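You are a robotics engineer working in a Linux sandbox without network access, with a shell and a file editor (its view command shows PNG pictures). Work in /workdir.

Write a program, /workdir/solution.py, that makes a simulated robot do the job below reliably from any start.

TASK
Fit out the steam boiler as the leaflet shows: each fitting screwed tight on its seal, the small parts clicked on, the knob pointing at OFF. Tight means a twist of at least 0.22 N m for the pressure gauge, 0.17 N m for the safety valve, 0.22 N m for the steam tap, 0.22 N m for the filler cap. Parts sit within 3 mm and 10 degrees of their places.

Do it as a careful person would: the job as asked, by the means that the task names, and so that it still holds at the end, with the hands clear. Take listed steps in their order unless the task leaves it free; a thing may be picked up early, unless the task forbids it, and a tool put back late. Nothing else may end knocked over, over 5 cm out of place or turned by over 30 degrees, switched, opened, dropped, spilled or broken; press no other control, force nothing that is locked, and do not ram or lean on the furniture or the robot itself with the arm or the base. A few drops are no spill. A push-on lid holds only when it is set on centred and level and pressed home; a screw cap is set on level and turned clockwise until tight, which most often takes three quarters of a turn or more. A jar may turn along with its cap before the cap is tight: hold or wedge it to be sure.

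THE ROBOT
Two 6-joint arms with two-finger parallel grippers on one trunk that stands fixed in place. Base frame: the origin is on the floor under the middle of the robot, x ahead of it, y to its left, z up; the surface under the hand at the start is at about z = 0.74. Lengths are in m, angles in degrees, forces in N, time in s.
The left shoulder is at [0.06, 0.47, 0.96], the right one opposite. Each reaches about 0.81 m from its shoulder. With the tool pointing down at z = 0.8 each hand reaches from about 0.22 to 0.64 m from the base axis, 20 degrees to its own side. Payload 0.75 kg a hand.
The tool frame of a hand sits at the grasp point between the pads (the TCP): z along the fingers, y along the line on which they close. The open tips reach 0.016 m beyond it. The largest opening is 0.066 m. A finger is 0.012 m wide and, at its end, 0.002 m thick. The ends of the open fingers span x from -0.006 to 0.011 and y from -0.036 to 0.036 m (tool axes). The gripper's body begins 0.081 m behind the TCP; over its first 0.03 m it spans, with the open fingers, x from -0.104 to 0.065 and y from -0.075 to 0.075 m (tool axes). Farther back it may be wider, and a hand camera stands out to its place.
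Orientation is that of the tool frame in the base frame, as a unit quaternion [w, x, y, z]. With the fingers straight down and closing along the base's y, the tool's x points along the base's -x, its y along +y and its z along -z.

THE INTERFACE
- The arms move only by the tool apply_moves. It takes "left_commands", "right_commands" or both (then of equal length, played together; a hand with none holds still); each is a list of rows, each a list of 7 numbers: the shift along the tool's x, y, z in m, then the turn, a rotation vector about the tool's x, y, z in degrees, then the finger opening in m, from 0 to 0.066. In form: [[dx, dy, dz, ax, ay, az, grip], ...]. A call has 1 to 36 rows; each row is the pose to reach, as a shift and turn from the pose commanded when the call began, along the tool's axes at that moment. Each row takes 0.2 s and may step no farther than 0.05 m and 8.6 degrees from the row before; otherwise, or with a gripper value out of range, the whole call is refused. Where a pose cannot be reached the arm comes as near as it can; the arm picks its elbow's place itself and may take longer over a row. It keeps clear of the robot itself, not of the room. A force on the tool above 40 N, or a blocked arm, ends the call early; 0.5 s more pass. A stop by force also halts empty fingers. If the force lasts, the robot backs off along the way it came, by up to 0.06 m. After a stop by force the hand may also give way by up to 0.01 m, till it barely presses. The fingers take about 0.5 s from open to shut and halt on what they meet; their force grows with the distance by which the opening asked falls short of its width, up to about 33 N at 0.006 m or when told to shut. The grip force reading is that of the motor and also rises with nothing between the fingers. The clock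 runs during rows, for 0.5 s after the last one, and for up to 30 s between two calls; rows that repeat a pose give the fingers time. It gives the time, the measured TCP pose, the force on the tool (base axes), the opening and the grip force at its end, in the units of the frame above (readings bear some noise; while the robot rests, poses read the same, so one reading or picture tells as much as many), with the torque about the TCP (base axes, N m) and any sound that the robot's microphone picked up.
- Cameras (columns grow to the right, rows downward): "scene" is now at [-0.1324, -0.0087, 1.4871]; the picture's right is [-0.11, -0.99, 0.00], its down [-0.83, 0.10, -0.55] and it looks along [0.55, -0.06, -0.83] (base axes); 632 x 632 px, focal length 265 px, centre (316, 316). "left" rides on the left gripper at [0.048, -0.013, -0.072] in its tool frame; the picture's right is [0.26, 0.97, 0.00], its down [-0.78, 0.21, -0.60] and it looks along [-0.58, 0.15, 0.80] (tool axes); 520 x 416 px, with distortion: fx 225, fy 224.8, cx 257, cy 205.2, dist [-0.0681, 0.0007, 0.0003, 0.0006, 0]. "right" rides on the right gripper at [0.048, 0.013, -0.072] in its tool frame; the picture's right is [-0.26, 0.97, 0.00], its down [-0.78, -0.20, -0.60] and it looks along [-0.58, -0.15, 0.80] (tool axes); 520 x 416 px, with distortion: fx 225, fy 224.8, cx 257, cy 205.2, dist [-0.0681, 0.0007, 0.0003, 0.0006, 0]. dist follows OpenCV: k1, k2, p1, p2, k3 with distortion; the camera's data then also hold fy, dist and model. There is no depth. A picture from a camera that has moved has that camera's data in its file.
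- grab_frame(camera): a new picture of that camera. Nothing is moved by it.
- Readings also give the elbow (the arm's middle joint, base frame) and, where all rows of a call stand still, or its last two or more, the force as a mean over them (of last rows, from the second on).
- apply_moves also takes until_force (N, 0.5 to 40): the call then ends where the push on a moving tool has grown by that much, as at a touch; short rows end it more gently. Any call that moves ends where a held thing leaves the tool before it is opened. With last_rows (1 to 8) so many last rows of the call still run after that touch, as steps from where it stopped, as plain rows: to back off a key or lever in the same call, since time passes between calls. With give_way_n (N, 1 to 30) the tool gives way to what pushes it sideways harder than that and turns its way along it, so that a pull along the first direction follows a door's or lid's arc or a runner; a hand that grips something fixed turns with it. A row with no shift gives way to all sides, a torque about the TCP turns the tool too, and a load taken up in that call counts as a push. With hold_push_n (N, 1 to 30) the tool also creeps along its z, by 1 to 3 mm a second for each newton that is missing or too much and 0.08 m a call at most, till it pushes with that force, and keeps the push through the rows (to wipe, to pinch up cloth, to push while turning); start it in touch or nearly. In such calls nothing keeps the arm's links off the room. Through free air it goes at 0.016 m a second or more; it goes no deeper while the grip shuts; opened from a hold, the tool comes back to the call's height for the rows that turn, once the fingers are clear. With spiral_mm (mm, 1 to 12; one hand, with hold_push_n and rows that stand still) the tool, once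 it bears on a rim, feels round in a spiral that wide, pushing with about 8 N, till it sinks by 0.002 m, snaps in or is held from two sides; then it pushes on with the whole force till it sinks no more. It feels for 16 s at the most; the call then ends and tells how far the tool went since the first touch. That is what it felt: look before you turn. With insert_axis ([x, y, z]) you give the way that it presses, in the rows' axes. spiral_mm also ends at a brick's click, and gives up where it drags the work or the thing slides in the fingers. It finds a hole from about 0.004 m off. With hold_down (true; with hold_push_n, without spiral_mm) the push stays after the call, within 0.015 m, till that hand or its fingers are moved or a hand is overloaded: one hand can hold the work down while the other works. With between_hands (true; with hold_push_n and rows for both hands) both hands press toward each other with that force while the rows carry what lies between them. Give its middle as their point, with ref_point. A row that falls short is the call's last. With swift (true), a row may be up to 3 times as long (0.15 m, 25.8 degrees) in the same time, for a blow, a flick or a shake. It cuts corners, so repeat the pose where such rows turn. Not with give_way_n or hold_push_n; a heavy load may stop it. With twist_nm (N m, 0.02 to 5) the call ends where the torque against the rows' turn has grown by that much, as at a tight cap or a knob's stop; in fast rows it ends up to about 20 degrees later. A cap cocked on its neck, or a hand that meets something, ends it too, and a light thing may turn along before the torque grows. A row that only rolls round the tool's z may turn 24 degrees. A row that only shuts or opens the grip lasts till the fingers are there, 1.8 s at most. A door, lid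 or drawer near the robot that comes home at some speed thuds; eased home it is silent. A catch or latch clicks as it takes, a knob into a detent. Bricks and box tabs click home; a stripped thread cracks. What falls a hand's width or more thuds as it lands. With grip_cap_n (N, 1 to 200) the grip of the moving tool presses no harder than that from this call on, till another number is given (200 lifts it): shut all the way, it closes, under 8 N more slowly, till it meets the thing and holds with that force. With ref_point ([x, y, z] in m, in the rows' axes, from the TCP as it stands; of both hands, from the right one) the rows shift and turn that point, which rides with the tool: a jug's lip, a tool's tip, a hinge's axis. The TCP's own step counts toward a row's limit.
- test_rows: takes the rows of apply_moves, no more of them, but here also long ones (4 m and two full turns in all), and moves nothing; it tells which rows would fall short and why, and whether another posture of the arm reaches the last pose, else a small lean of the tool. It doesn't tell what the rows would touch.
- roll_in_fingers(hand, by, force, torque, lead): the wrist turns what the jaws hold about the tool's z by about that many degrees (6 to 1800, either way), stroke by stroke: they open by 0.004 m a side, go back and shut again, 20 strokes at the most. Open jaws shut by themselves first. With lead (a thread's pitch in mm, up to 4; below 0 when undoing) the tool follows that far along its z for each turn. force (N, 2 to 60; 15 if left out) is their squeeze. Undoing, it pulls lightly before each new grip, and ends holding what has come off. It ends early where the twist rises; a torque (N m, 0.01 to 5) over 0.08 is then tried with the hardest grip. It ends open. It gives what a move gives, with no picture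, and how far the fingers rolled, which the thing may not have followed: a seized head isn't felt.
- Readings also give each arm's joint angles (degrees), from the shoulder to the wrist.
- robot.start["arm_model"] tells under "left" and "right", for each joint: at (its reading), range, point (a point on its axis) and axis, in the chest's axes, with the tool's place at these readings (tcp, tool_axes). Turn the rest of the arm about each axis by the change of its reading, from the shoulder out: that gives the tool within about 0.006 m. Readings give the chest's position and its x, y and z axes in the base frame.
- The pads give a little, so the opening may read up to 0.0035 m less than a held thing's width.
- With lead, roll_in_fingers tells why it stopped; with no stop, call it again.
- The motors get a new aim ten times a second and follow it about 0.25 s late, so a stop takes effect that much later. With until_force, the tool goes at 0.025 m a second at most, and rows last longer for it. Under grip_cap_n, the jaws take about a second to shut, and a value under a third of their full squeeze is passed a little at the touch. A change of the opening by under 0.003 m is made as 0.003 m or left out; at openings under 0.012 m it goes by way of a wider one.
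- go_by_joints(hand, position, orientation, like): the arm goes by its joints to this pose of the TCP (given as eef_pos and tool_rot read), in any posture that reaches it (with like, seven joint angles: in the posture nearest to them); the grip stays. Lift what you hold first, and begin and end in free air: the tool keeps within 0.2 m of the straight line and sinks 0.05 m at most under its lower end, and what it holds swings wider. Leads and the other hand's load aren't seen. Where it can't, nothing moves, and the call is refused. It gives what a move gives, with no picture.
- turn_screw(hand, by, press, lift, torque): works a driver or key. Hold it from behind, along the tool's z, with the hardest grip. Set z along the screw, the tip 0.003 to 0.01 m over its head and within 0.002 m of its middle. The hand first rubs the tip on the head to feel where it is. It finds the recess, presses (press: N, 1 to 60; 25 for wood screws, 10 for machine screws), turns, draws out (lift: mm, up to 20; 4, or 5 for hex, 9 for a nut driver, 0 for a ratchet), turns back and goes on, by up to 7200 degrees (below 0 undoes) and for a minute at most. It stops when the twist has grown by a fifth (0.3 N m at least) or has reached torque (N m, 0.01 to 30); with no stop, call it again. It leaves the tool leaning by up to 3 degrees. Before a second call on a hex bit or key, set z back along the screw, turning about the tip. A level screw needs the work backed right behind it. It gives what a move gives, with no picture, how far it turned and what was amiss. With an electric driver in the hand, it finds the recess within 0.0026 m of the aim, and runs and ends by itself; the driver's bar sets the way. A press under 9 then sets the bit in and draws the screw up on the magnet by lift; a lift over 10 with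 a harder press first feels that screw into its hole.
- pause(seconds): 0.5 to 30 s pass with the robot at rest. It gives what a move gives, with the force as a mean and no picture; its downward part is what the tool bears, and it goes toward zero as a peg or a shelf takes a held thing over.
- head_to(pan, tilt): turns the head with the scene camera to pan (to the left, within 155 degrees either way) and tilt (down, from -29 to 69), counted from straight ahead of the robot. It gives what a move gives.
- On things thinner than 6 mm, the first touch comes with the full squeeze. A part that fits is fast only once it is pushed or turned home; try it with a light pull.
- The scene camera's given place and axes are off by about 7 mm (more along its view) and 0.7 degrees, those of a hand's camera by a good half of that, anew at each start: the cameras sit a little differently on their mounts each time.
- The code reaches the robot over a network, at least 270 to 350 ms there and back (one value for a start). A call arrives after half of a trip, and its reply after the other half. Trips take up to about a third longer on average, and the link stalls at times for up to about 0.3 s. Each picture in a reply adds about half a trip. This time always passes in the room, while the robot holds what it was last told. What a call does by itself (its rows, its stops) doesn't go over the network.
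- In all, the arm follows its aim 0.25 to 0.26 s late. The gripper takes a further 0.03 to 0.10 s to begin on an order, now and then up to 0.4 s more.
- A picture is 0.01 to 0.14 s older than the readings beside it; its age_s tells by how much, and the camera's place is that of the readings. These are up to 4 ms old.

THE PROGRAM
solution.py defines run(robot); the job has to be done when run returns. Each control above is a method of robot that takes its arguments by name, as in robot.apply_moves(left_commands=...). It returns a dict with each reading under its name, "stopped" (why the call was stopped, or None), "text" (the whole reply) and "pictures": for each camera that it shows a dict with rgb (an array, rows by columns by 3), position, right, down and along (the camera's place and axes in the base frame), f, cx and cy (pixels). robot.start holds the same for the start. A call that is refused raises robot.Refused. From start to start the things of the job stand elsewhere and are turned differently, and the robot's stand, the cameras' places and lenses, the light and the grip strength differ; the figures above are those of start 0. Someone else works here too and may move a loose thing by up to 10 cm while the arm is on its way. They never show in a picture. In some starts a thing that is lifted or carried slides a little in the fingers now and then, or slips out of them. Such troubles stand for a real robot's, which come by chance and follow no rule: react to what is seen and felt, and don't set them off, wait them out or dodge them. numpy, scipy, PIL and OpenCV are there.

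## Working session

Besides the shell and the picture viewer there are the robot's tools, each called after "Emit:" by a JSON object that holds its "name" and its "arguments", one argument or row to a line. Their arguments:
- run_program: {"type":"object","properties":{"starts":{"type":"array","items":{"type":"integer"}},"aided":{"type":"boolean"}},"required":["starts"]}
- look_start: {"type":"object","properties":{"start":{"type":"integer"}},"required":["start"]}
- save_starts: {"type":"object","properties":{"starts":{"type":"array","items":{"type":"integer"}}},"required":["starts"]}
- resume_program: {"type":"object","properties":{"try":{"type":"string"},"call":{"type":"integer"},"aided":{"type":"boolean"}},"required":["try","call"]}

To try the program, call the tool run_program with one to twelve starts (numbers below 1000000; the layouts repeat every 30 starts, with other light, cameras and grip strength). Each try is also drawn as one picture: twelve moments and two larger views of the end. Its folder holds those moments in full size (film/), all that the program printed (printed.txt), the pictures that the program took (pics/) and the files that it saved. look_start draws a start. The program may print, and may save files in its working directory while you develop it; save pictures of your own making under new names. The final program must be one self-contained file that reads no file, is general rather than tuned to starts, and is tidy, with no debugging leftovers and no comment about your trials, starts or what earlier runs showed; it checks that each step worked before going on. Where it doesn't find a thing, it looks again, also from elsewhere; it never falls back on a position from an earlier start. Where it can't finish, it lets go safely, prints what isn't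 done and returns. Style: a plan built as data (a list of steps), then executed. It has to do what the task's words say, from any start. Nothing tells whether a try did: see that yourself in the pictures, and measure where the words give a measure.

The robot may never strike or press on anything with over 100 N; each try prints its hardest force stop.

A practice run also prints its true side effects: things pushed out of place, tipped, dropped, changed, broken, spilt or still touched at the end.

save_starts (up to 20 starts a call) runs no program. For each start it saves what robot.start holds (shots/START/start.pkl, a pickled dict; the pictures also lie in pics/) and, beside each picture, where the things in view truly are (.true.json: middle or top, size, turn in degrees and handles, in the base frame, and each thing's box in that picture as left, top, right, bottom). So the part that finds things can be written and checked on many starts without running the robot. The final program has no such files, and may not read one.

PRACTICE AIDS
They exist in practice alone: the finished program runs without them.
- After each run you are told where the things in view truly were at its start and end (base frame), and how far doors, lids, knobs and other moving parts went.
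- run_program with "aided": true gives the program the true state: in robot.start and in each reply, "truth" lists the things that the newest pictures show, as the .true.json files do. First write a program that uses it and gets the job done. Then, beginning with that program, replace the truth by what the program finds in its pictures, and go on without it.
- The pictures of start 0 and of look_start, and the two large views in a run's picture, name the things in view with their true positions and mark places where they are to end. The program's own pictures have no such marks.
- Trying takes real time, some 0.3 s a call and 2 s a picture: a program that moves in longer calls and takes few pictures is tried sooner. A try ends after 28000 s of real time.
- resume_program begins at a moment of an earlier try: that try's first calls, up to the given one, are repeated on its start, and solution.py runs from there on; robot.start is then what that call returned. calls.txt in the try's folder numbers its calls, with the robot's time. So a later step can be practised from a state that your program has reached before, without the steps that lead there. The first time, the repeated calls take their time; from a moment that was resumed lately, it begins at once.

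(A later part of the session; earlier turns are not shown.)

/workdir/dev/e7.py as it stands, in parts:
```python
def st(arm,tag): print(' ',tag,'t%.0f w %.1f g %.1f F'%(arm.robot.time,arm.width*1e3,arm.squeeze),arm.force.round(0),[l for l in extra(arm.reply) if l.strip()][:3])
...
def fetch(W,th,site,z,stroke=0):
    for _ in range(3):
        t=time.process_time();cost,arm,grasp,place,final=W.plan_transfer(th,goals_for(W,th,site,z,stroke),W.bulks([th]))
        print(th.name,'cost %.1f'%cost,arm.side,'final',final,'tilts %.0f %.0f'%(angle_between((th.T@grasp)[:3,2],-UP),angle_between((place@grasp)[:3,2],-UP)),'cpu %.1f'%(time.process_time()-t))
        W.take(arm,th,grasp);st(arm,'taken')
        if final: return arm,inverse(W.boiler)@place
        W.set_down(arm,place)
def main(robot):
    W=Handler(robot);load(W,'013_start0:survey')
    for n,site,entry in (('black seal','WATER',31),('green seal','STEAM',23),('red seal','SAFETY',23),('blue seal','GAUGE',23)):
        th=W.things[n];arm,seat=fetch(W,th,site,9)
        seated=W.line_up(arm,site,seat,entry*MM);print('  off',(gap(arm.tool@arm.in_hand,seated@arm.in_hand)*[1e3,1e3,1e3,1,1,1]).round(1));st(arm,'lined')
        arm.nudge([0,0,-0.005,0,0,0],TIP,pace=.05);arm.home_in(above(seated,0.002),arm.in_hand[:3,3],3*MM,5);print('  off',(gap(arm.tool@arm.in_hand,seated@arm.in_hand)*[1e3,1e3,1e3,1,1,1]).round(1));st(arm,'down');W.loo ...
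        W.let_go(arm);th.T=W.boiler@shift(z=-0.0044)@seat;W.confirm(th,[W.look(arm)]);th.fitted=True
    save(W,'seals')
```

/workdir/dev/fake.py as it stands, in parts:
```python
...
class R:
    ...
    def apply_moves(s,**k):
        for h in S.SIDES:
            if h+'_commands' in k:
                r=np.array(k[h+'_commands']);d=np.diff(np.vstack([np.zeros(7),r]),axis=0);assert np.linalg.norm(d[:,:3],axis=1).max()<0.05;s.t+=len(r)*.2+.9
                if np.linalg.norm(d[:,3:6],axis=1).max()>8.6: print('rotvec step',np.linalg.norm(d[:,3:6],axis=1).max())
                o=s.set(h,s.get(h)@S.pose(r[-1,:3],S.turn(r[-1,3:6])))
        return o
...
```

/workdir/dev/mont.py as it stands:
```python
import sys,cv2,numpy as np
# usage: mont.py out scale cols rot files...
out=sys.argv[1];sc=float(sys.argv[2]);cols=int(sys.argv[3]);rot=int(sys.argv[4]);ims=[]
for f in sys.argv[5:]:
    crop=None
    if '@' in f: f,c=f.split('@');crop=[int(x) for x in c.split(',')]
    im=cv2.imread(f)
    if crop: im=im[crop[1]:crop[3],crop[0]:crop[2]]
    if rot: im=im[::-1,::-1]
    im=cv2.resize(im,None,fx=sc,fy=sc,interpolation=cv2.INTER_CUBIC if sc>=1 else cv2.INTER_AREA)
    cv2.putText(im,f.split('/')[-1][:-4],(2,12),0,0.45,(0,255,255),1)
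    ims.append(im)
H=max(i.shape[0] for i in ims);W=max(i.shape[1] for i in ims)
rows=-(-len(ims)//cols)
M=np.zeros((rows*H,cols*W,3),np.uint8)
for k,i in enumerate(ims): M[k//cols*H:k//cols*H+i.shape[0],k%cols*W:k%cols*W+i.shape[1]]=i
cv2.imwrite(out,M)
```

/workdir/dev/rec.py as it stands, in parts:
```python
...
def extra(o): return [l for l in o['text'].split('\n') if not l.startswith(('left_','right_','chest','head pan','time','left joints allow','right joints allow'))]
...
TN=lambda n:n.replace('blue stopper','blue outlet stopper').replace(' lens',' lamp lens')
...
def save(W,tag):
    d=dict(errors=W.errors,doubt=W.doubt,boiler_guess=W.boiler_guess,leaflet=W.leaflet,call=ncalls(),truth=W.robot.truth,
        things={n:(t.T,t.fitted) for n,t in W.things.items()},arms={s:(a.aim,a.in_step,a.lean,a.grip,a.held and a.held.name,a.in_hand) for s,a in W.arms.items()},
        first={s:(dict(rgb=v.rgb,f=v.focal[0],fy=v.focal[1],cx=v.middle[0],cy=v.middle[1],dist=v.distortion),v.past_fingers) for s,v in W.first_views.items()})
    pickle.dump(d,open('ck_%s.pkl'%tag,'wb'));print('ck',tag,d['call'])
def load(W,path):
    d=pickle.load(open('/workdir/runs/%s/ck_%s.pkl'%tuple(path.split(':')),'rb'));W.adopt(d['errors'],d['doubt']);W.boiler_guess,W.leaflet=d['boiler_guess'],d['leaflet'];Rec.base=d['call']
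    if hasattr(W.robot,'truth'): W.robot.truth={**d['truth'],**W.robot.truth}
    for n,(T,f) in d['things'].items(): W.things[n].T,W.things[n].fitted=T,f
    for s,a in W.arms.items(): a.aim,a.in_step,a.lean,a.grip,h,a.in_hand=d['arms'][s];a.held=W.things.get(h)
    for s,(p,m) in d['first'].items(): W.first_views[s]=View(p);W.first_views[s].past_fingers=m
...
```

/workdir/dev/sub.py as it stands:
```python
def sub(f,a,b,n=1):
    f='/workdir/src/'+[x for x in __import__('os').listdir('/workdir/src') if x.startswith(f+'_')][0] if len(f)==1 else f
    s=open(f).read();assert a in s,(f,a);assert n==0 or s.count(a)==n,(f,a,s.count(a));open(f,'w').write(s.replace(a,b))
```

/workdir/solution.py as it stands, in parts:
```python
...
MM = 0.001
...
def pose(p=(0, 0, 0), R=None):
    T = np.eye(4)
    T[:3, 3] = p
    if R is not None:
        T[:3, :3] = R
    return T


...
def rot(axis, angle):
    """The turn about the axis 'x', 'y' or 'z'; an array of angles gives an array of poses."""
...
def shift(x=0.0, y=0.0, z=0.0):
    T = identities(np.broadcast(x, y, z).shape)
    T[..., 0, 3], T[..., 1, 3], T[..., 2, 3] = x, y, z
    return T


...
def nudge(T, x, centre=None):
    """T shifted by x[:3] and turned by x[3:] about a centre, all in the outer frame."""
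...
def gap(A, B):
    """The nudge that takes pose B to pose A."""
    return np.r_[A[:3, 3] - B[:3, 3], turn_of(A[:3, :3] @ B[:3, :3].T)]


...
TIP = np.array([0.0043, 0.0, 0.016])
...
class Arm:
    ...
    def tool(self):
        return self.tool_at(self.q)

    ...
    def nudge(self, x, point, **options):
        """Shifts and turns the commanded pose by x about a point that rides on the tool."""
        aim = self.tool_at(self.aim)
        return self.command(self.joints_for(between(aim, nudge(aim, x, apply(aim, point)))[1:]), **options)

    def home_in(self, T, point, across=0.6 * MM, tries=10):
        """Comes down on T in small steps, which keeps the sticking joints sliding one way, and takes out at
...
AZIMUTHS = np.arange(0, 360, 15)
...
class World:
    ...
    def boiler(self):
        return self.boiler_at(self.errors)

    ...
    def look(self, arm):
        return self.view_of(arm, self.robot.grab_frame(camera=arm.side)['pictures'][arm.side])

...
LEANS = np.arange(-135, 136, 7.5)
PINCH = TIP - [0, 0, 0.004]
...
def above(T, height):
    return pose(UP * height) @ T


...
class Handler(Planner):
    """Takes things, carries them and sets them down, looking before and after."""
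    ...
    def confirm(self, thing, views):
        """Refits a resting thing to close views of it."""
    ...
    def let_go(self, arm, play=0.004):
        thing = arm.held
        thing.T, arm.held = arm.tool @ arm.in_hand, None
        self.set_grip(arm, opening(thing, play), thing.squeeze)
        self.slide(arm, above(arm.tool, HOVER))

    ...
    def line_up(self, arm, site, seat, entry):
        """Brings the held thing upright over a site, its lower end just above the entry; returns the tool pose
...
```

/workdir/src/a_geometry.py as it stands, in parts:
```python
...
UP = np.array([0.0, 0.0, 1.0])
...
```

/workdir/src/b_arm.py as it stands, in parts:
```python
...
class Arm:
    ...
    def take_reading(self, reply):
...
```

```bash
cd /workdir && cat runs/018_start0/printed.txt | cut -c1-250; cd dev; TH="black seal,seal board" BASE=52 python3 show.py 018_start0 72 100 | cut -c1-330; python3 mont.py /tmp/m.png 1 2 1 ../runs/018_start0/pics/0{84,86,88,91}_left.png
```

```text
 #1 confirm 0.62 black seal d=[-0.1  0.1  0.2  0.1  0.   3.1] tilt 0.1 (0)
 #2 confirm 0.57 black seal d=[-0.3  0.  -0.6  0.   0.1 -0.2] tilt 0.2 (0)
black seal 0.004 [-2.06  0.9   2.22] 0.0508 [0.484, 0.283, 0.767] 1 [0.471, 0.33, 0.754] 0
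!! apply_moves 159.4 stopped in row 2 (left hand): the held thing left the tool; the commanded pose is now the measured one ['stopped in row 2 (left hand): the held thing left the tool; the commanded pose is now the measured one']
 #3 confirm 0.73 red seal d=[-2.9  1.2 -0.2  0.   0.   1. ] tilt 0.1 (0)
 #4 confirm 0.70 red seal d=[-0.3  0.  -0.1  0.   0.   1. ] tilt 0.1 (0)
red seal 0.004 [-1.95  1.27  3.57] 0.0262 [0.415, 0.319, 0.767] 1 [0.467, 0.332, 0.754] 0
red seal 0.008 [-1.08  0.04  6.83] 0.0262 [0.416, 0.318, 0.771] 0 [0.467, 0.332, 0.754] 0
red seal 0.012 [-0.94 -0.62 11.31] 0.0262 [0.416, 0.317, 0.775] 0 [0.467, 0.332, 0.754] 0
red seal 0.018 [ 1.84 -0.61 18.59] 0.0262 [0.419, 0.318, 0.783] 1 [0.467, 0.332, 0.754] 0
red seal 0.03 [ 0.37  0.86 30.64] 0.0262 [0.417, 0.319, 0.795] 0 [0.467, 0.332, 0.754] 0
20 0.0259 18.9
33 0.0255 32.1
72 apply l t165.9 rows 11 last [ 39.  -65.9 -14.2  -2.2   0.5  69.2  40.7] {} p [416.9 315.6 816.5] w 40.9 g 0.0 F [14. -6. -5.] M [0.17 0.36 0.01]  |black  [0.477, 0.286, 0.765] yaw -108.0 tilt 30 |seal b [0.469, 0.331, 0.754] yaw -116.0 tilt 0
73 grab_ l t0.0  |black  [0.477, 0.286, 0.765] yaw -108.0 tilt 30 |seal b [0.469, 0.331, 0.754] yaw -116.0 tilt 0
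74 apply l t169.1 rows 9 last [-5.7 -7.4 35.2  1.1 -1.1 -0.2 40.7] {} p [414.2 317.  794.1] w 40.9 g 0.1 F [3. 0. 6.] M [ 0.18  0.38 -0.04]  |black  [0.477, 0.286, 0.765] yaw -108.0 tilt 30 |seal b [0.469, 0.331, 0.754] yaw -116.0 tilt 0
75 grab_ l t0.0  |black  [0.477, 0.286, 0.765] yaw -108.0 tilt 30 |seal b [0.469, 0.331, 0.754] yaw -116.0 tilt 0
76 apply l t171.2 rows 3 last [-0.4 -0.5  9.2  0.1  0.  -0.2 40.7] {} p [413.6 317.2 784.5] w 40.9 g 0.1 F [ 4. -0.  5.] M [ 0.19  0.4  -0.06]  |black  [0.477, 0.286, 0.765] yaw -108.0 tilt 30 |seal b [0.469, 0.331, 0.754] yaw -116.0 tilt 0
77 apply l t172.2 rows 1 last [ 0.1 -0.   3.5  0.   0.  -0.  40.7] {} p [413.9 317.  780.9] w 40.9 g 0.0 F [ 4. -2.  6.] M [ 0.19  0.4  -0.01]  |black  [0.477, 0.286, 0.765] yaw -108.0 tilt 30 |seal b [0.469, 0.331, 0.754] yaw -116.0 tilt 0
78 apply l t173.3 rows 1 last [ 0.  -0.2  2.7  0.1 -0.  -0.  40.7] {} p [414.1 317.  778.7] w 40.9 g 0.0 F [ 3. -0.  6.] M [ 0.21  0.35 -0.04]  |black  [0.477, 0.286, 0.765] yaw -108.0 tilt 30 |seal b [0.469, 0.331, 0.754] yaw -116.0 tilt 0
79 apply l t174.4 rows 1 last [-0.1 -0.2  1.2  0.1 -0.   0.  40.7] {} p [413.7 317.1 777.9] w 40.9 g 0.0 F [ 4. -1.  6.] M [ 0.19  0.37 -0.05]  |black  [0.477, 0.286, 0.765] yaw -108.0 tilt 30 |seal b [0.469, 0.331, 0.754] yaw -116.0 tilt 0
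80 apply l t175.4 rows 1 last [ 0.2 -0.   0.7  0.1 -0.  -0.  40.7] {} p [413.8 317.  776.5] w 40.9 g 0.1 F [ 4. -2.  6.] M [ 0.18  0.39 -0.06]  |black  [0.477, 0.286, 0.765] yaw -108.0 tilt 30 |seal b [0.469, 0.331, 0.754] yaw -116.0 tilt 0
81 grab_ l t0.0  |black  [0.477, 0.286, 0.765] yaw -108.0 tilt 30 |seal b [0.469, 0.331, 0.754] yaw -116.0 tilt 0
82 apply l t178.2 rows 2 last [ 0. -0. -0.  0.  0.  0.  0.] {'grip_cap_n': 12} p [413.8 317.3 775. ] w 26.2 g 9.7 F [-1.  2.  3.] M [-0.18 -0.4   0.02]  |black  [0.477, 0.286, 0.765] yaw -108.0 tilt 30 |seal b [0.469, 0.331, 0.754] yaw -116.0 tilt 0
83 grab_ l t0.0  |black  [0.477, 0.286, 0.765] yaw -108.0 tilt 30 |seal b [0.469, 0.331, 0.754] yaw -116.0 tilt 0
84 apply l t180.4 rows 4 last [  2.6   3.4 -15.9  -1.    0.9   0.1   0. ] {} p [411.7 318.4 778.5] w 26.2 g 9.4 F [ 7. -3. -9.] M [-0.22 -0.34  0.05]  |black  [0.475, 0.287, 0.764] yaw -109.0 tilt 29 |seal b [0.467, 0.332, 0.754] yaw -117.0 tilt 0
85 grab_ l t0.0  |black  [0.475, 0.287, 0.764] yaw -109.0 tilt 29 |seal b [0.467, 0.332, 0.754] yaw -117.0 tilt 0
86 apply l t182.2 rows 2 last [ 1.6  2.1 -4.6 -0.7  0.3  0.1  0. ] {} p [412.6 317.2 781.8] w 26.2 g 9.8 F [ 6. -2. -8.] M [ 0.01 -0.11 -0.05]  |black  [0.475, 0.287, 0.764] yaw -109.0 tilt 29 |seal b [0.467, 0.332, 0.754] yaw -117.0 tilt 0
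87 grab_ l t0.0  |black  [0.475, 0.287, 0.764] yaw -109.0 tilt 29 |seal b [0.467, 0.332, 0.754] yaw -117.0 tilt 0
88 apply l t184.0 rows 2 last [ 1.6  1.5 -5.7 -0.3  0.2  0.1  0. ] {} p [412.7 316.5 786.3] w 26.2 g 9.4 F [ 1. -1. -9.] M [-0.08 -0.44  0.  ]  |black  [0.475, 0.287, 0.764] yaw -109.0 tilt 29 |seal b [0.467, 0.332, 0.754] yaw -117.0 tilt 0
89 grab_ l t0.0  |black  [0.475, 0.287, 0.764] yaw -109.0 tilt 29 |seal b [0.467, 0.332, 0.754] yaw -117.0 tilt 0
90 apply l t185.9 rows 2 last [ 3.1  1.9 -8.  -0.2  0.4  0.2  0. ] {} p [415.4 316.5 793.6] w 26.2 g 9.8 F [ -2.   0. -10.] M [-0.1  -0.4  -0.02]  |black  [0.475, 0.287, 0.764] yaw -109.0 tilt 29 |seal b [0.467, 0.332, 0.754] yaw -117.0 tilt 0
91 grab_ l t0.0  |black  [0.475, 0.287, 0.764] yaw -109.0 tilt 29 |seal b [0.467, 0.332, 0.754] yaw -117.0 tilt 0
92 apply l t188.0 rows 3 last [ -1.8  -0.5 -11.4   0.3  -0.4  -0.5   0. ] {} p [413.7 317.7 805.6] w 26.2 g 9.5 F [ -2.   2. -10.] M [-0.19 -0.37  0.03]  |black  [0.475, 0.287, 0.764] yaw -109.0 tilt 29 |seal b [0.467, 0.332, 0.754] yaw -117.0 tilt 0
93 grab_ l t0.0  |black  [0.475, 0.287, 0.764] yaw -109.0 tilt 29 |seal b [0.467, 0.332, 0.754] yaw -117.0 tilt 0
94 grab_ l t0.0  |black  [0.475, 0.287, 0.764] yaw -109.0 tilt 29 |seal b [0.467, 0.332, 0.754] yaw -117.0 tilt 0
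95 apply l t190.8 rows 2 last [ 0.  0.  0. -0.  0. -0.  0.] {'grip_cap_n': 20} p [414.  317.9 806.7] w 25.9 g 18.9 F [  1.   1. -10.] M [-0.17 -0.3   0.02]  |black  [0.475, 0.287, 0.764] yaw -109.0 tilt 29 |seal b [0.467, 0.332, 0.754] yaw -117.0 tilt 0
96 apply l t192.1 rows 2 last [ 0.  0.  0. -0.  0. -0.  0.] {'grip_cap_n': 33} p [413.9 317.4 807.3] w 25.5 g 32.1 F [ 4. -1. -8.] M [ 0.09 -0.05 -0.02]  |black  [0.475, 0.287, 0.764] yaw -109.0 tilt 29 |seal b [0.467, 0.332, 0.754] yaw -117.0 tilt 0
97 apply l t194.6 rows 8 last [-6.6 -7.8 38.3  1.6 -1.3  0.5  0. ] {} p [414.6 317.5 783.6] w 25.5 g 32.2 F [ 3. -0.  5.] M [ 0.21  0.38 -0.05]  |black  [0.475, 0.287, 0.764] yaw -109.0 tilt 29 |seal b [0.467, 0.332, 0.754] yaw -117.0 tilt 0
98 apply l t196.0 rows 2 last [ 0. -0.  0.  0.  0. -0. 66.] {'grip_cap_n': 200} p [414.6 317.6 783. ] w 65.5 g 0.1 F [-3.  2.  4.] M [-0.16 -0.33  0.06]  |black  [0.475, 0.287, 0.764] yaw -109.0 tilt 29 |seal b [0.467, 0.332, 0.754] yaw -117.0 tilt 0
99 apply l t197.3 rows 2 last [  2.7   7.8 -56.4  -1.7   1.   -0.4  66. ] {} p [410.9 317.5 823.8] w 65.5 g 0.0 F [-2.  2. -9.] M [-0.07 -0.39 -0.09]  |black  [0.475, 0.287, 0.764] yaw -109.0 tilt 29 |seal b [0.467, 0.332, 0.754] yaw -117.0 tilt 0
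```

View /tmp/m.png

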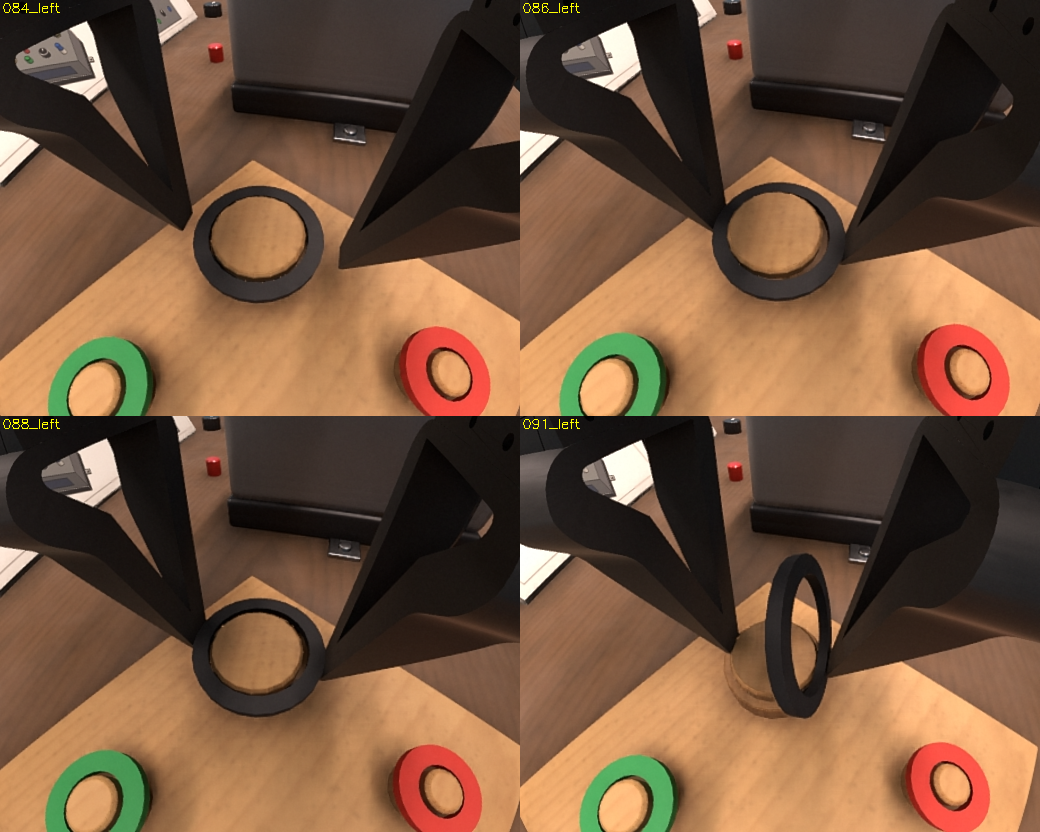

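```bash
cd /workdir/dev && python3 - <<'E'
from sub import sub
sub('i',"""    return shift(z=thing.hold[0] * MM) @ rot('z', AZIMUTHS) @ rot('y', 180 - LEANS[:, None]) @ pose(-PINCH)""",
"""    return shift(z=thing.hold[0] * MM) @ rot('z', AZIMUTHS) @ rot('y', 180 - LEANS[:, None]) @ pose(-PINCH)""")
sub('i',"PINCH = TIP - [0, 0, 0.004]","PINCH = TIP - [0, 0, 0.007]")
sub('f',"squeeze=10, reversible","squeeze=20, reversible")
E
cat > e12.py <<'E'
def main(robot):
    W=Handler(robot);load(W,'013_start0:survey')
    for n,site,entry in (('red seal','SAFETY',23),('black seal','WATER',31),('green seal','STEAM',23),('blue seal','GAUGE',23)):
        th=W.things[n];arm,seat=fetch(W,th,site,13)
        seated=W.line_up(arm,site,seat,entry*MM);print('  off',(gap(arm.tool@arm.in_hand,seated@arm.in_hand)*[1e3,1e3,1e3,1,1,1]).round(1));st(arm,'lined');W.look(arm)
        arm.nudge([0,0,-0.005,0,0,0],TIP,pace=.05);W.look(arm);arm.home_in(above(seated,0.002),arm.in_hand[:3,3],3*MM,5);print('  off',(gap(arm.tool@arm.in_hand,seated@arm.in_hand)*[1e3,1e3,1e3,1,1,1]).round(1));st(arm,'down');W.look(arm)
        W.let_go(arm);th.T=W.boiler@shift(z=-0.0084)@seat;W.confirm(th,[W.look(arm)]);th.fitted=True
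    save(W,'seals')
E
python3 - <<'E'
s=open('/workdir/dev/e7.py').read()
open('/workdir/dev/hlp.py','w').write(s[:s.index('def main')])
E
cat > ../mk.sh <<'E'
#!/bin/bash
# usage: mk.sh experiment.py  -> builds solution.py from src + recorder + experiment
cd /workdir && cat src/[a-y]_*.py dev/rec.py dev/hlp.py dev/$1 > solution.py && python3 -c "import ast;ast.parse(open('solution.py').read())"
E
cd .. && ./mk.sh e12.py
```

```text
(no output)
```

Emit:
{"name": "resume_program", "arguments": {
  "try": "013_start0",
  "call": 52,
  "aided": true
}}

```text
start 0: the program ran to its end; ended at 185 s after 36 calls; force stops 0; side effects: none; picture: runs/019_start0/film.png
truly, at the start (base frame, m): blue seal middle [0.454, 0.379, 0.764], turned -118.0 degrees; red seal middle [0.421, 0.317, 0.764], turned -118.0 degrees; green seal middle [0.52, 0.344, 0.764], turned -118.0 degrees; black seal middle [0.487, 0.282, 0.764], turned -118.0 degrees; strainer middle [0.291, 0.23, 0.759], turned 105.0 degrees; pressure gauge middle [0.568, -0.437, 0.762], turned 49.0 degrees; safety valve middle [0.642, -0.297, 0.753], turned 118.0 degrees; steam tap middle [0.306, -0.402, 0.751], turned 27.0 degrees; filler cap middle [0.57, -0.311, 0.773], turned 96.0 degrees; red handwheel middle [0.374, -0.261, 0.748], turned -95.0 degrees; green lamp lens middle [0.317, -0.006, 0.748], turned -40.0 degrees; heat knob middle [0.69, -0.181, 0.75], turned -176.0 degrees; blue outlet stopper middle [0.388, -0.465, 0.75], turned -123.0 degrees; stopper stand middle [0.305, -0.205, 0.75], turned -90.0 degrees; seal board middle [0.473, 0.329, 0.754], turned -118.0 degrees
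truly, at the end (base frame, m): blue seal middle [0.453, 0.379, 0.764], turned -118.0 degrees; red seal middle [0.495, 0.004, 0.861], turned -67.0 degrees; green seal middle [0.519, 0.344, 0.764], turned -118.0 degrees; black seal middle [0.486, 0.282, 0.764], turned -118.0 degrees; strainer middle [0.291, 0.23, 0.759], turned 105.0 degrees; pressure gauge middle [0.568, -0.437, 0.762], turned 49.0 degrees; safety valve middle [0.642, -0.297, 0.753], turned 118.0 degrees; steam tap middle [0.306, -0.402, 0.751], turned 27.0 degrees; filler cap middle [0.57, -0.311, 0.773], turned 96.0 degrees; red handwheel middle [0.374, -0.261, 0.748], turned -95.0 degrees; green lamp lens middle [0.317, -0.006, 0.748], turned -40.0 degrees; heat knob middle [0.69, -0.181, 0.75], turned -176.0 degrees; blue outlet stopper middle [0.388, -0.465, 0.75], turned -123.0 degrees; leaflet middle [0.787, 0.07, 0.873], turned -85.0 degrees; stopper stand middle [0.305, -0.205, 0.75], turned -90.0 degrees; fitting board middle [0.5, -0.305, 0.75], turned -90.0 degrees
red seal cost 1.3 left final True tilts 22 23 cpu 0.2
 #1 confirm 0.71 red seal d=[-0.7  0.7 -0.7 -0.   0.  -0.8] tilt 0.1 (0)
 #2 confirm 0.71 red seal d=[ 0.2  0.1  0.2  0.1  0.1 -4.2] tilt 0.2 (0)
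 #3 hand 0.71 red seal d=[ 0.  -0.2  0.6 -0.1 -1.8  0.1] tilt 1.2 (2)
  taken t155 w 25.2 g 18.7 F [ -3.  -1. -10.] []
 #4 hand 0.68 red seal d=[-0.1  0.1  0.1  0.6 -0.2 -0.7] tilt 0.9 (1)
 #5 boiler 0.59 [-2.1  1.8 -1.5 -0.1 -0.2 -0.2]
 #6 hand 0.71 red seal d=[ 0.  -0.  -0.   0.  -0.1  1.3] tilt 0.8 (1)
 #7 boiler 0.64 [-1.8  0.3 -0.8 -0.1 -0.  -0.1]
  off [-0.   0.4  7.7  0.1  0.  -0.1]
  lined t172 w 25.2 g 18.5 F [-15.  18.   0.] []
  off [ 1.1 -1.   3.6 -0.5 -0.4 -0.2]
  down t180 w 24.5 g 19.1 F [0. 0. 6.] []
 #8 confirm 0.19 red seal d=[-3.7  1.6 -1.4 -0.  -0.   2.8] tilt 0.0 (8)
Traceback (most recent call last):
  File "solution.py", line 1496, in run
    try: main(Rec(robot))
         ~~~~^^^^^^^^^^^^
  File "solution.py", line 1547, in main
    W.let_go(arm);th.T=W.boiler@shift(z=-0.0084)@seat;W.confirm(th,[W.look(arm)]);th.fitted=True
                                                      ~~~~~~~~~^^^^^^^^^^^^^^^^^^
  File "solution.py", line 1393, in confirm
    raise Trouble(f'the {thing.name} is not where it was')
<run_path>.Trouble: the red seal is not where it was
```

```bash
cd /workdir/dev; TH="red seal" BASE=52 python3 show.py 019_start0 66 100 | cut -c1-250; ls ../runs/019_start0/pics | grep png | tr '\n' ' '; python3 mont.py /tmp/m.png 1 3 1 $(ls ../runs/019_start0/pics/*.png | tail -6)
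```

```text
66 grab_ l t0.0  |red se [0.495, 0.006, 0.906] yaw -71.0 tilt 1
67 apply l t162.3 rows 7 last [12.   1.6 24.2  0.6 -0.4 -1.1  0. ] {} p [495.    5.5 893.6] w 25.2 g 19.0 F [ 4. -5.  5.] M [ 0.41  0.25 -0.02]  |red se [0.495, 0.004, 0.882] yaw -70.0 tilt 1
68 grab_ l t0.0  |red se [0.495, 0.004, 0.882] yaw -70.0 tilt 1
69 apply l t164.4 rows 3 last [3.8 3.5 6.7 0.6 0.7 1.1 0. ] {} p [494.8   7.3 884.6] w 25.2 g 17.9 F [ 2. -3.  4.] M [0.25 0.12 0.03]  |red se [0.495, 0.006, 0.873] yaw -71.0 tilt 0
70 apply l t165.5 rows 1 last [ 1.3  0.1  3.3 -0.1  0.1  0.1  0. ] {} p [495.    7.2 883.1] w 25.2 g 18.4 F [ 1. -2.  6.] M [0.36 0.25 0.  ]  |red se [0.495, 0.005, 0.871] yaw -71.0 tilt 0
71 apply l t166.6 rows 1 last [ 1.1  0.   2.4 -0.1  0.1  0.1  0. ] {} p [495.    8.3 877.4] w 25.2 g 18.8 F [-12.  12.   1.] M [-0.23 -0.11  0.02]  |red se [0.495, 0.007, 0.866] yaw -71.0 tilt 0
72 apply l t167.7 rows 1 last [-0.4 -0.8  0.2  0.  -0.1  0.   0. ] {} p [494.8   8.3 876.3] w 25.2 g 18.2 F [-18.  20.  -2.] M [-0.3  -0.18  0.  ]  |red se [0.495, 0.007, 0.865] yaw -71.0 tilt 1
73 apply l t168.8 rows 1 last [-0.5 -0.7  0.3  0.  -0.1  0.   0. ] {} p [495.3   7.8 876.6] w 25.2 g 18.5 F [-2.  4.  5.] M [ 0.4   0.26 -0.01]  |red se [0.495, 0.006, 0.865] yaw -71.0 tilt 0
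74 apply l t169.9 rows 1 last [-0.1 -0.6  0.1  0.  -0.   0.   0. ] {} p [495.3   7.8 876.6] w 25.2 g 18.4 F [-2.  3.  4.] M [ 0.34  0.24 -0.03]  |red se [0.495, 0.006, 0.865] yaw -71.0 tilt 0
75 apply l t171.0 rows 1 last [-0.1 -0.6  0.1  0.  -0.   0.   0. ] {} p [495.4   7.4 876.9] w 25.2 g 18.2 F [-1.  3.  4.] M [ 0.42  0.27 -0.08]  |red se [0.495, 0.006, 0.865] yaw -71.0 tilt 0
76 apply l t172.1 rows 1 last [ 0.1 -0.5  0.   0.   0.  -0.   0. ] {} p [494.8   7.2 875.2] w 25.2 g 18.5 F [-15.  18.   0.] M [ 0.04 -0.07 -0.01]  |red se [0.495, 0.006, 0.864] yaw -71.0 tilt 0
77 grab_ l t0.0  |red se [0.495, 0.006, 0.863] yaw -71.0 tilt 0
78 apply l t174.1 rows 3 last [ 2.   0.5  4.5 -0.   0.   0.   0. ] {} p [495.4   6.  875. ] w 25.2 g 18.6 F [ 4. -3.  7.] M [ 0.38  0.35 -0.06]  |red se [0.495, 0.004, 0.863] yaw -71.0 tilt 0
79 grab_ l t0.0  |red se [0.495, 0.004, 0.863] yaw -71.0 tilt 0
80 apply l t175.8 rows 1 last [ 2.   0.6  2.9 -0.   0.1 -0.   0. ] {} p [495.8   5.7 874.2] w 25.2 g 18.3 F [ 7. -6. 10.] M [ 0.44  0.4  -0.04]  |red se [0.495, 0.004, 0.863] yaw -71.0 tilt 0
81 apply l t176.9 rows 1 last [ 2.1  0.5  2.4 -0.   0.2 -0.   0. ] {} p [496.5   5.8 872.7] w 24.8 g 17.4 F [ 11. -10.  12.] M [ 0.42  0.2  -0.03]  |red se [0.496, 0.004, 0.862] yaw -69.0 tilt 5
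82 apply l t178.1 rows 1 last [ 1.9  0.2  1.4 -0.   0.3 -0.   0. ] {} p [496.6   5.8 872.3] w 24.8 g 17.0 F [ 1. -2.  7.] M [-0.17 -0.36 -0.03]  |red se [0.496, 0.004, 0.861] yaw -68.0 tilt 7
83 apply l t179.1 rows 1 last [ 1.9  0.1  1.1 -0.1  0.3 -0.1  0. ] {} p [496.4   5.7 871.4] w 24.5 g 19.4 F [ 14. -13.  13.] M [ 0.43  0.26 -0.1 ]  |red se [0.496, 0.004, 0.861] yaw -68.0 tilt 7
84 apply l t180.2 rows 1 last [ 1.6  0.2  0.6 -0.1  0.3 -0.1  0. ] {} p [496.    6.  871.1] w 24.5 g 19.1 F [0. 0. 6.] M [-0.34 -0.4  -0.02]  |red se [0.496, 0.004, 0.861] yaw -67.0 tilt 8
85 grab_ l t0.0  |red se [0.495, 0.004, 0.861] yaw -67.0 tilt 8
86 apply l t182.0 rows 2 last [ 0.   0.   0.   0.   0.  -0.  34.7] {'grip_cap_n': 20} p [492.9   7.7 864.2] w 34.3 g 0.0 F [ 3. -1.  3.] M [-0.21 -0.39 -0.02]  |red se [0.495, 0.004, 0.861] yaw -67.0 tilt 8
87 apply l t184.1 rows 6 last [-28.8  -7.4 -62.8   0.6  -2.5   0.4  34.7] {} p [489.8   9.6 899.5] w 34.3 g 0.1 F [-0.  1. -9.] M [-0.33 -0.24  0.  ]  |red se [0.495, 0.004, 0.861] yaw -67.0 tilt 8
88 grab_ l t0.0  |red se [0.495, 0.004, 0.861] yaw -67.0 tilt 8
071_right.png 075_left.png 077_left.png 085_left.png 088_left.png 090_left.png 100_left.png 102_left.png 109_left.png 112_left.png 
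```

View /tmp/m.png

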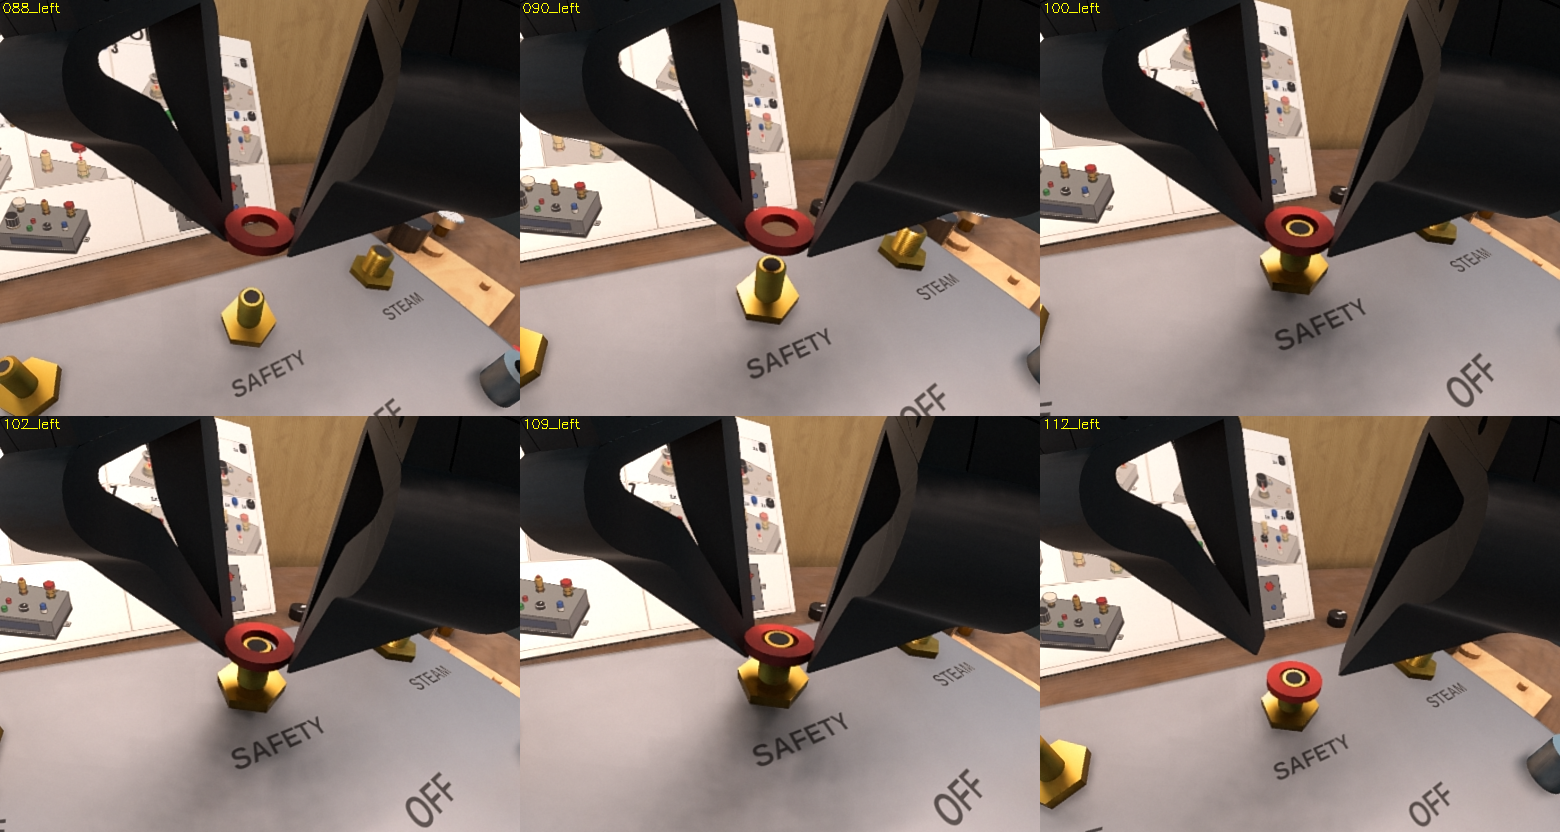

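```bash
cd /workdir/dev; P=../runs/019_start0/pics; python3 mont.py /tmp/m.png 4 4 1 $P/100_left.png@210,130,310,230 $P/102_left.png@210,130,310,230 $P/109_left.png@210,130,310,230 $P/112_left.png@215,95,315,195; python3 -c "
import json;d=json.load(open('/workdir/shots/0/pics/000_scene.true.json')) if 0 else None
import glob
f=glob.glob('/workdir/shots/0/**/*scene*.true.json',recursive=True)[0];d=json.load(open(f));print(d.keys() if isinstance(d,dict) else len(d));t=d['things'] if isinstance(d,dict) else d
for a in t[:3]+t[-3:]: print(a)
print({k:v for k,v in d.items() if k!='things'} if isinstance(d,dict) else '')"
```

```text
dict_keys(['time_s', 'things'])
{'name': 'blue seal', 'centre': [0.454, 0.379, 0.764], 'size': [0.024, 0.024, 0.004], 'yaw': -118.0, 'tilt': 0, 'foot_top_z': [0.762, 0.766], 'box': [181, 301, 189, 307]}
{'name': 'red seal', 'centre': [0.421, 0.317, 0.764], 'size': [0.027, 0.027, 0.004], 'yaw': -118.0, 'tilt': 0, 'foot_top_z': [0.762, 0.766], 'box': [198, 306, 207, 314]}
{'name': 'green seal', 'centre': [0.52, 0.344, 0.764], 'size': [0.03, 0.03, 0.004], 'yaw': -118.0, 'tilt': 0, 'foot_top_z': [0.762, 0.766], 'box': [193, 284, 202, 292]}
{'name': 'blue outlet stopper', 'centre': [0.388, -0.465, 0.75], 'size': [0.02, 0.02, 0.036], 'yaw': -123.0, 'tilt': 91, 'foot_top_z': [0.738, 0.762], 'box': [430, 291, 438, 300]}
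{'name': 'stopper stand', 'centre': [0.305, -0.205, 0.75], 'size': [0.044, 0.044, 0.02], 'yaw': -90.0, 'tilt': 0, 'foot_top_z': [0.74, 0.76], 'box': [357, 317, 371, 332]}
{'name': 'seal board', 'centre': [0.473, 0.329, 0.754], 'size': [0.16, 0.16, 0.028], 'yaw': -118.0, 'tilt': 0, 'foot_top_z': [0.74, 0.768], 'box': [169, 278, 234, 327]}
{'time_s': 0.0}
```

View /tmp/m.png

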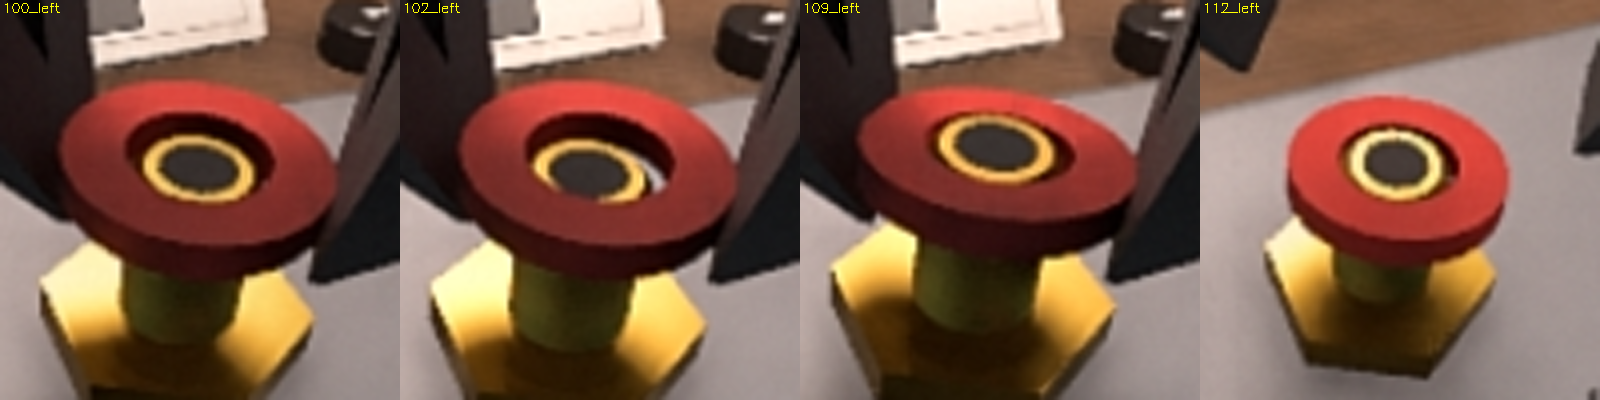

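```bash
cd /workdir/dev && cat > e13.py <<'E'
def tr(robot,n): t=robot.truth[n];return '%s %s yaw %s tilt %s'%(n,t['centre'],t['yaw'],t['tilt'])
def main(robot):
    W=Handler(robot);load(W,'013_start0:survey');arm=W.arms['left']
    robot.apply_moves(left_commands=[[0,0,0,0,0,0,0.034]]*3);W.look(arm);print(tr(robot,'red seal'))
    robot.pause(seconds=2);W.look(arm);print(tr(robot,'red seal'))
E
cd .. && ./mk.sh e13.py
```

```text
(no output)
```

Emit:
{"name": "resume_program", "arguments": {
  "try": "019_start0",
  "call": 77,
  "aided": true
}}

```text
start 0: the program ran to its end; ended at 179 s after 4 calls; force stops 0; side effects: none; picture: runs/020_start0/film.png
truly, at the start (base frame, m): blue seal middle [0.454, 0.379, 0.764], turned -118.0 degrees; red seal middle [0.421, 0.317, 0.764], turned -118.0 degrees; green seal middle [0.52, 0.344, 0.764], turned -118.0 degrees; black seal middle [0.487, 0.282, 0.764], turned -118.0 degrees; strainer middle [0.291, 0.23, 0.759], turned 105.0 degrees; pressure gauge middle [0.568, -0.437, 0.762], turned 49.0 degrees; safety valve middle [0.642, -0.297, 0.753], turned 118.0 degrees; steam tap middle [0.306, -0.402, 0.751], turned 27.0 degrees; filler cap middle [0.57, -0.311, 0.773], turned 96.0 degrees; red handwheel middle [0.374, -0.261, 0.748], turned -95.0 degrees; green lamp lens middle [0.317, -0.006, 0.748], turned -40.0 degrees; heat knob middle [0.69, -0.181, 0.75], turned -176.0 degrees; blue outlet stopper middle [0.388, -0.465, 0.75], turned -123.0 degrees; stopper stand middle [0.305, -0.205, 0.75], turned -90.0 degrees; seal board middle [0.473, 0.329, 0.754], turned -118.0 degrees
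truly, at the end (base frame, m): blue seal middle [0.453, 0.379, 0.764], turned -118.0 degrees; red seal middle [0.495, 0.006, 0.863], turned -71.0 degrees; green seal middle [0.519, 0.344, 0.764], turned -118.0 degrees; black seal middle [0.486, 0.282, 0.764], turned -118.0 degrees; strainer middle [0.291, 0.23, 0.759], turned 105.0 degrees; pressure gauge middle [0.568, -0.437, 0.762], turned 49.0 degrees; safety valve middle [0.642, -0.297, 0.753], turned 118.0 degrees; steam tap middle [0.306, -0.402, 0.751], turned 27.0 degrees; filler cap middle [0.57, -0.311, 0.773], turned 96.0 degrees; red handwheel middle [0.374, -0.261, 0.748], turned -95.0 degrees; green lamp lens middle [0.317, -0.006, 0.748], turned -40.0 degrees; heat knob middle [0.69, -0.181, 0.75], turned -176.0 degrees; blue outlet stopper middle [0.388, -0.465, 0.75], turned -123.0 degrees; leaflet middle [0.787, 0.07, 0.873], turned -85.0 degrees; stopper stand middle [0.305, -0.205, 0.75], turned -90.0 degrees; fitting board middle [0.5, -0.305, 0.75], turned -90.0 degrees
red seal [0.495, 0.006, 0.863] yaw -71.0 tilt 0
red seal [0.495, 0.006, 0.863] yaw -71.0 tilt 0
```

```bash
cd /workdir/dev && cat >> hlp.py <<'E'
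def tr(robot,n): t=robot.truth[TN(n)];return '%s %s yaw %s tilt %s'%(n,t['centre'],t['yaw'],t['tilt'])
def raw(arm,rows,**k):
    r=arm.robot.apply_moves(**{arm.side+'_commands':rows},**k);arm.take_reading(r);print('  raw',{a:np.round(b,2).tolist() for a,b in k.items()},'t%.0f'%r['time'],(arm.tool[:3,3]*1e3).round(1),'w %.1f'%(arm.width*1e3),arm.force.round(0),[l for l in extra(r) if l.strip()][:3]);return r
E
cat > e13.py <<'E'
def main(robot):
    W=Handler(robot);load(W,'013_start0:survey');arm=W.arms['left'];down=(arm.tool[:3,:3].T@-UP).tolist()
    for f in (3,6,10,15,22):
        raw(arm,[[0,0,0,0,0,0,0]]*8,hold_push_n=f,insert_axis=down);W.look(arm);print(f,tr(robot,'red seal'))
        if robot.truth['red seal']['centre'][2]<0.854: break
    raw(arm,[[0,0,0,0,0,0,0.034]]*3);W.look(arm);print(tr(robot,'red seal'))
E
cd .. && ./mk.sh e13.py
```

```text
(no output)
```

Emit:
{"name": "resume_program", "arguments": {
  "try": "019_start0",
  "call": 77,
  "aided": true
}}

```text
start 0: the program ran to its end; ended at 190 s after 12 calls; force stops 0; side effects: boiler safety seal is still touched; picture: runs/021_start0/film.png
truly, at the start (base frame, m): blue seal middle [0.454, 0.379, 0.764], turned -118.0 degrees; red seal middle [0.421, 0.317, 0.764], turned -118.0 degrees; green seal middle [0.52, 0.344, 0.764], turned -118.0 degrees; black seal middle [0.487, 0.282, 0.764], turned -118.0 degrees; strainer middle [0.291, 0.23, 0.759], turned 105.0 degrees; pressure gauge middle [0.568, -0.437, 0.762], turned 49.0 degrees; safety valve middle [0.642, -0.297, 0.753], turned 118.0 degrees; steam tap middle [0.306, -0.402, 0.751], turned 27.0 degrees; filler cap middle [0.57, -0.311, 0.773], turned 96.0 degrees; red handwheel middle [0.374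, -0.261, 0.748], turned -95.0 degrees; green lamp lens middle [0.317, -0.006, 0.748], turned -40.0 degrees; heat knob middle [0.69, -0.181, 0.75], turned -176.0 degrees; blue outlet stopper middle [0.388, -0.465, 0.75], turned -123.0 degrees; stopper stand middle [0.305, -0.205, 0.75], turned -90.0 degrees; seal board middle [0.473, 0.329, 0.754], turned -118.0 degrees
truly, at the end (base frame, m): blue seal middle [0.453, 0.379, 0.764], turned -118.0 degrees; red seal middle [0.495, 0.005, 0.86], turned -68.0 degrees; green seal middle [0.519, 0.344, 0.764], turned -118.0 degrees; black seal middle [0.486, 0.282, 0.764], turned -118.0 degrees; strainer middle [0.291, 0.23, 0.759], turned 105.0 degrees; pressure gauge middle [0.568, -0.437, 0.762], turned 49.0 degrees; safety valve middle [0.642, -0.297, 0.753], turned 118.0 degrees; steam tap middle [0.306, -0.402, 0.751], turned 27.0 degrees; filler cap middle [0.57, -0.311, 0.773], turned 96.0 degrees; red handwheel middle [0.374, -0.261, 0.748], turned -95.0 degrees; green lamp lens middle [0.317, -0.006, 0.748], turned -40.0 degrees; heat knob middle [0.69, -0.181, 0.75], turned -176.0 degrees; blue outlet stopper middle [0.388, -0.465, 0.75], turned -123.0 degrees; leaflet middle [0.787, 0.07, 0.873], turned -85.0 degrees; stopper stand middle [0.305, -0.205, 0.75], turned -90.0 degrees; fitting board middle [0.5, -0.305, 0.75], turned -90.0 degrees
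  raw {'hold_push_n': 3, 'insert_axis': [0.38, 0.04, 0.92]} t175 [492.9   4.  868.2] w 24.8 [-3.  4.  8.] []
3 red seal [0.496, 0.004, 0.862] yaw -68.0 tilt 1
  raw {'hold_push_n': 6, 'insert_axis': [0.38, 0.04, 0.92]} t178 [492.8   3.9 868. ] w 24.5 [-9. 11.  9.] []
6 red seal [0.496, 0.004, 0.862] yaw -68.0 tilt 1
  raw {'hold_push_n': 10, 'insert_axis': [0.38, 0.04, 0.92]} t181 [493.5   3.6 867. ] w 24.1 [-9. 11. 13.] []
10 red seal [0.496, 0.005, 0.862] yaw -65.0 tilt 6
  raw {'hold_push_n': 15, 'insert_axis': [0.38, 0.04, 0.92]} t184 [494.7   2.  861.8] w 24.1 [-2.  4. 17.] []
15 red seal [0.495, 0.005, 0.86] yaw -68.0 tilt 21
  raw {'hold_push_n': 22, 'insert_axis': [0.38, 0.04, 0.92]} t187 [495.    1.8 861.3] w 23.8 [ 1.  2. 26.] []
22 red seal [0.495, 0.005, 0.86] yaw -68.0 tilt 21
  raw {} t190 [492.6  -1.7 861.2] w 33.9 [-8.  8. 22.] []
red seal [0.495, 0.005, 0.86] yaw -68.0 tilt 21
```

```bash
cd /workdir/dev; P=../runs/021_start0/pics; ls $P | grep png | tr '\n' ' '; python3 mont.py /tmp/m.png 3 5 1 $(for f in $(ls $P/*.png | tail -6 | head -6); do echo $f@205,125,310,230; done) ../runs/020_start0/pics/$(ls ../runs/020_start0/pics | grep png | tail -1)@205,125,310,230; ls /workdir/pics /tmp/*.png | head -50
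```

```text
102_left.png 104_left.png 106_left.png 109_left.png 111_left.png 113_left.png 115_left.png /tmp/m.png

/workdir/pics:
```

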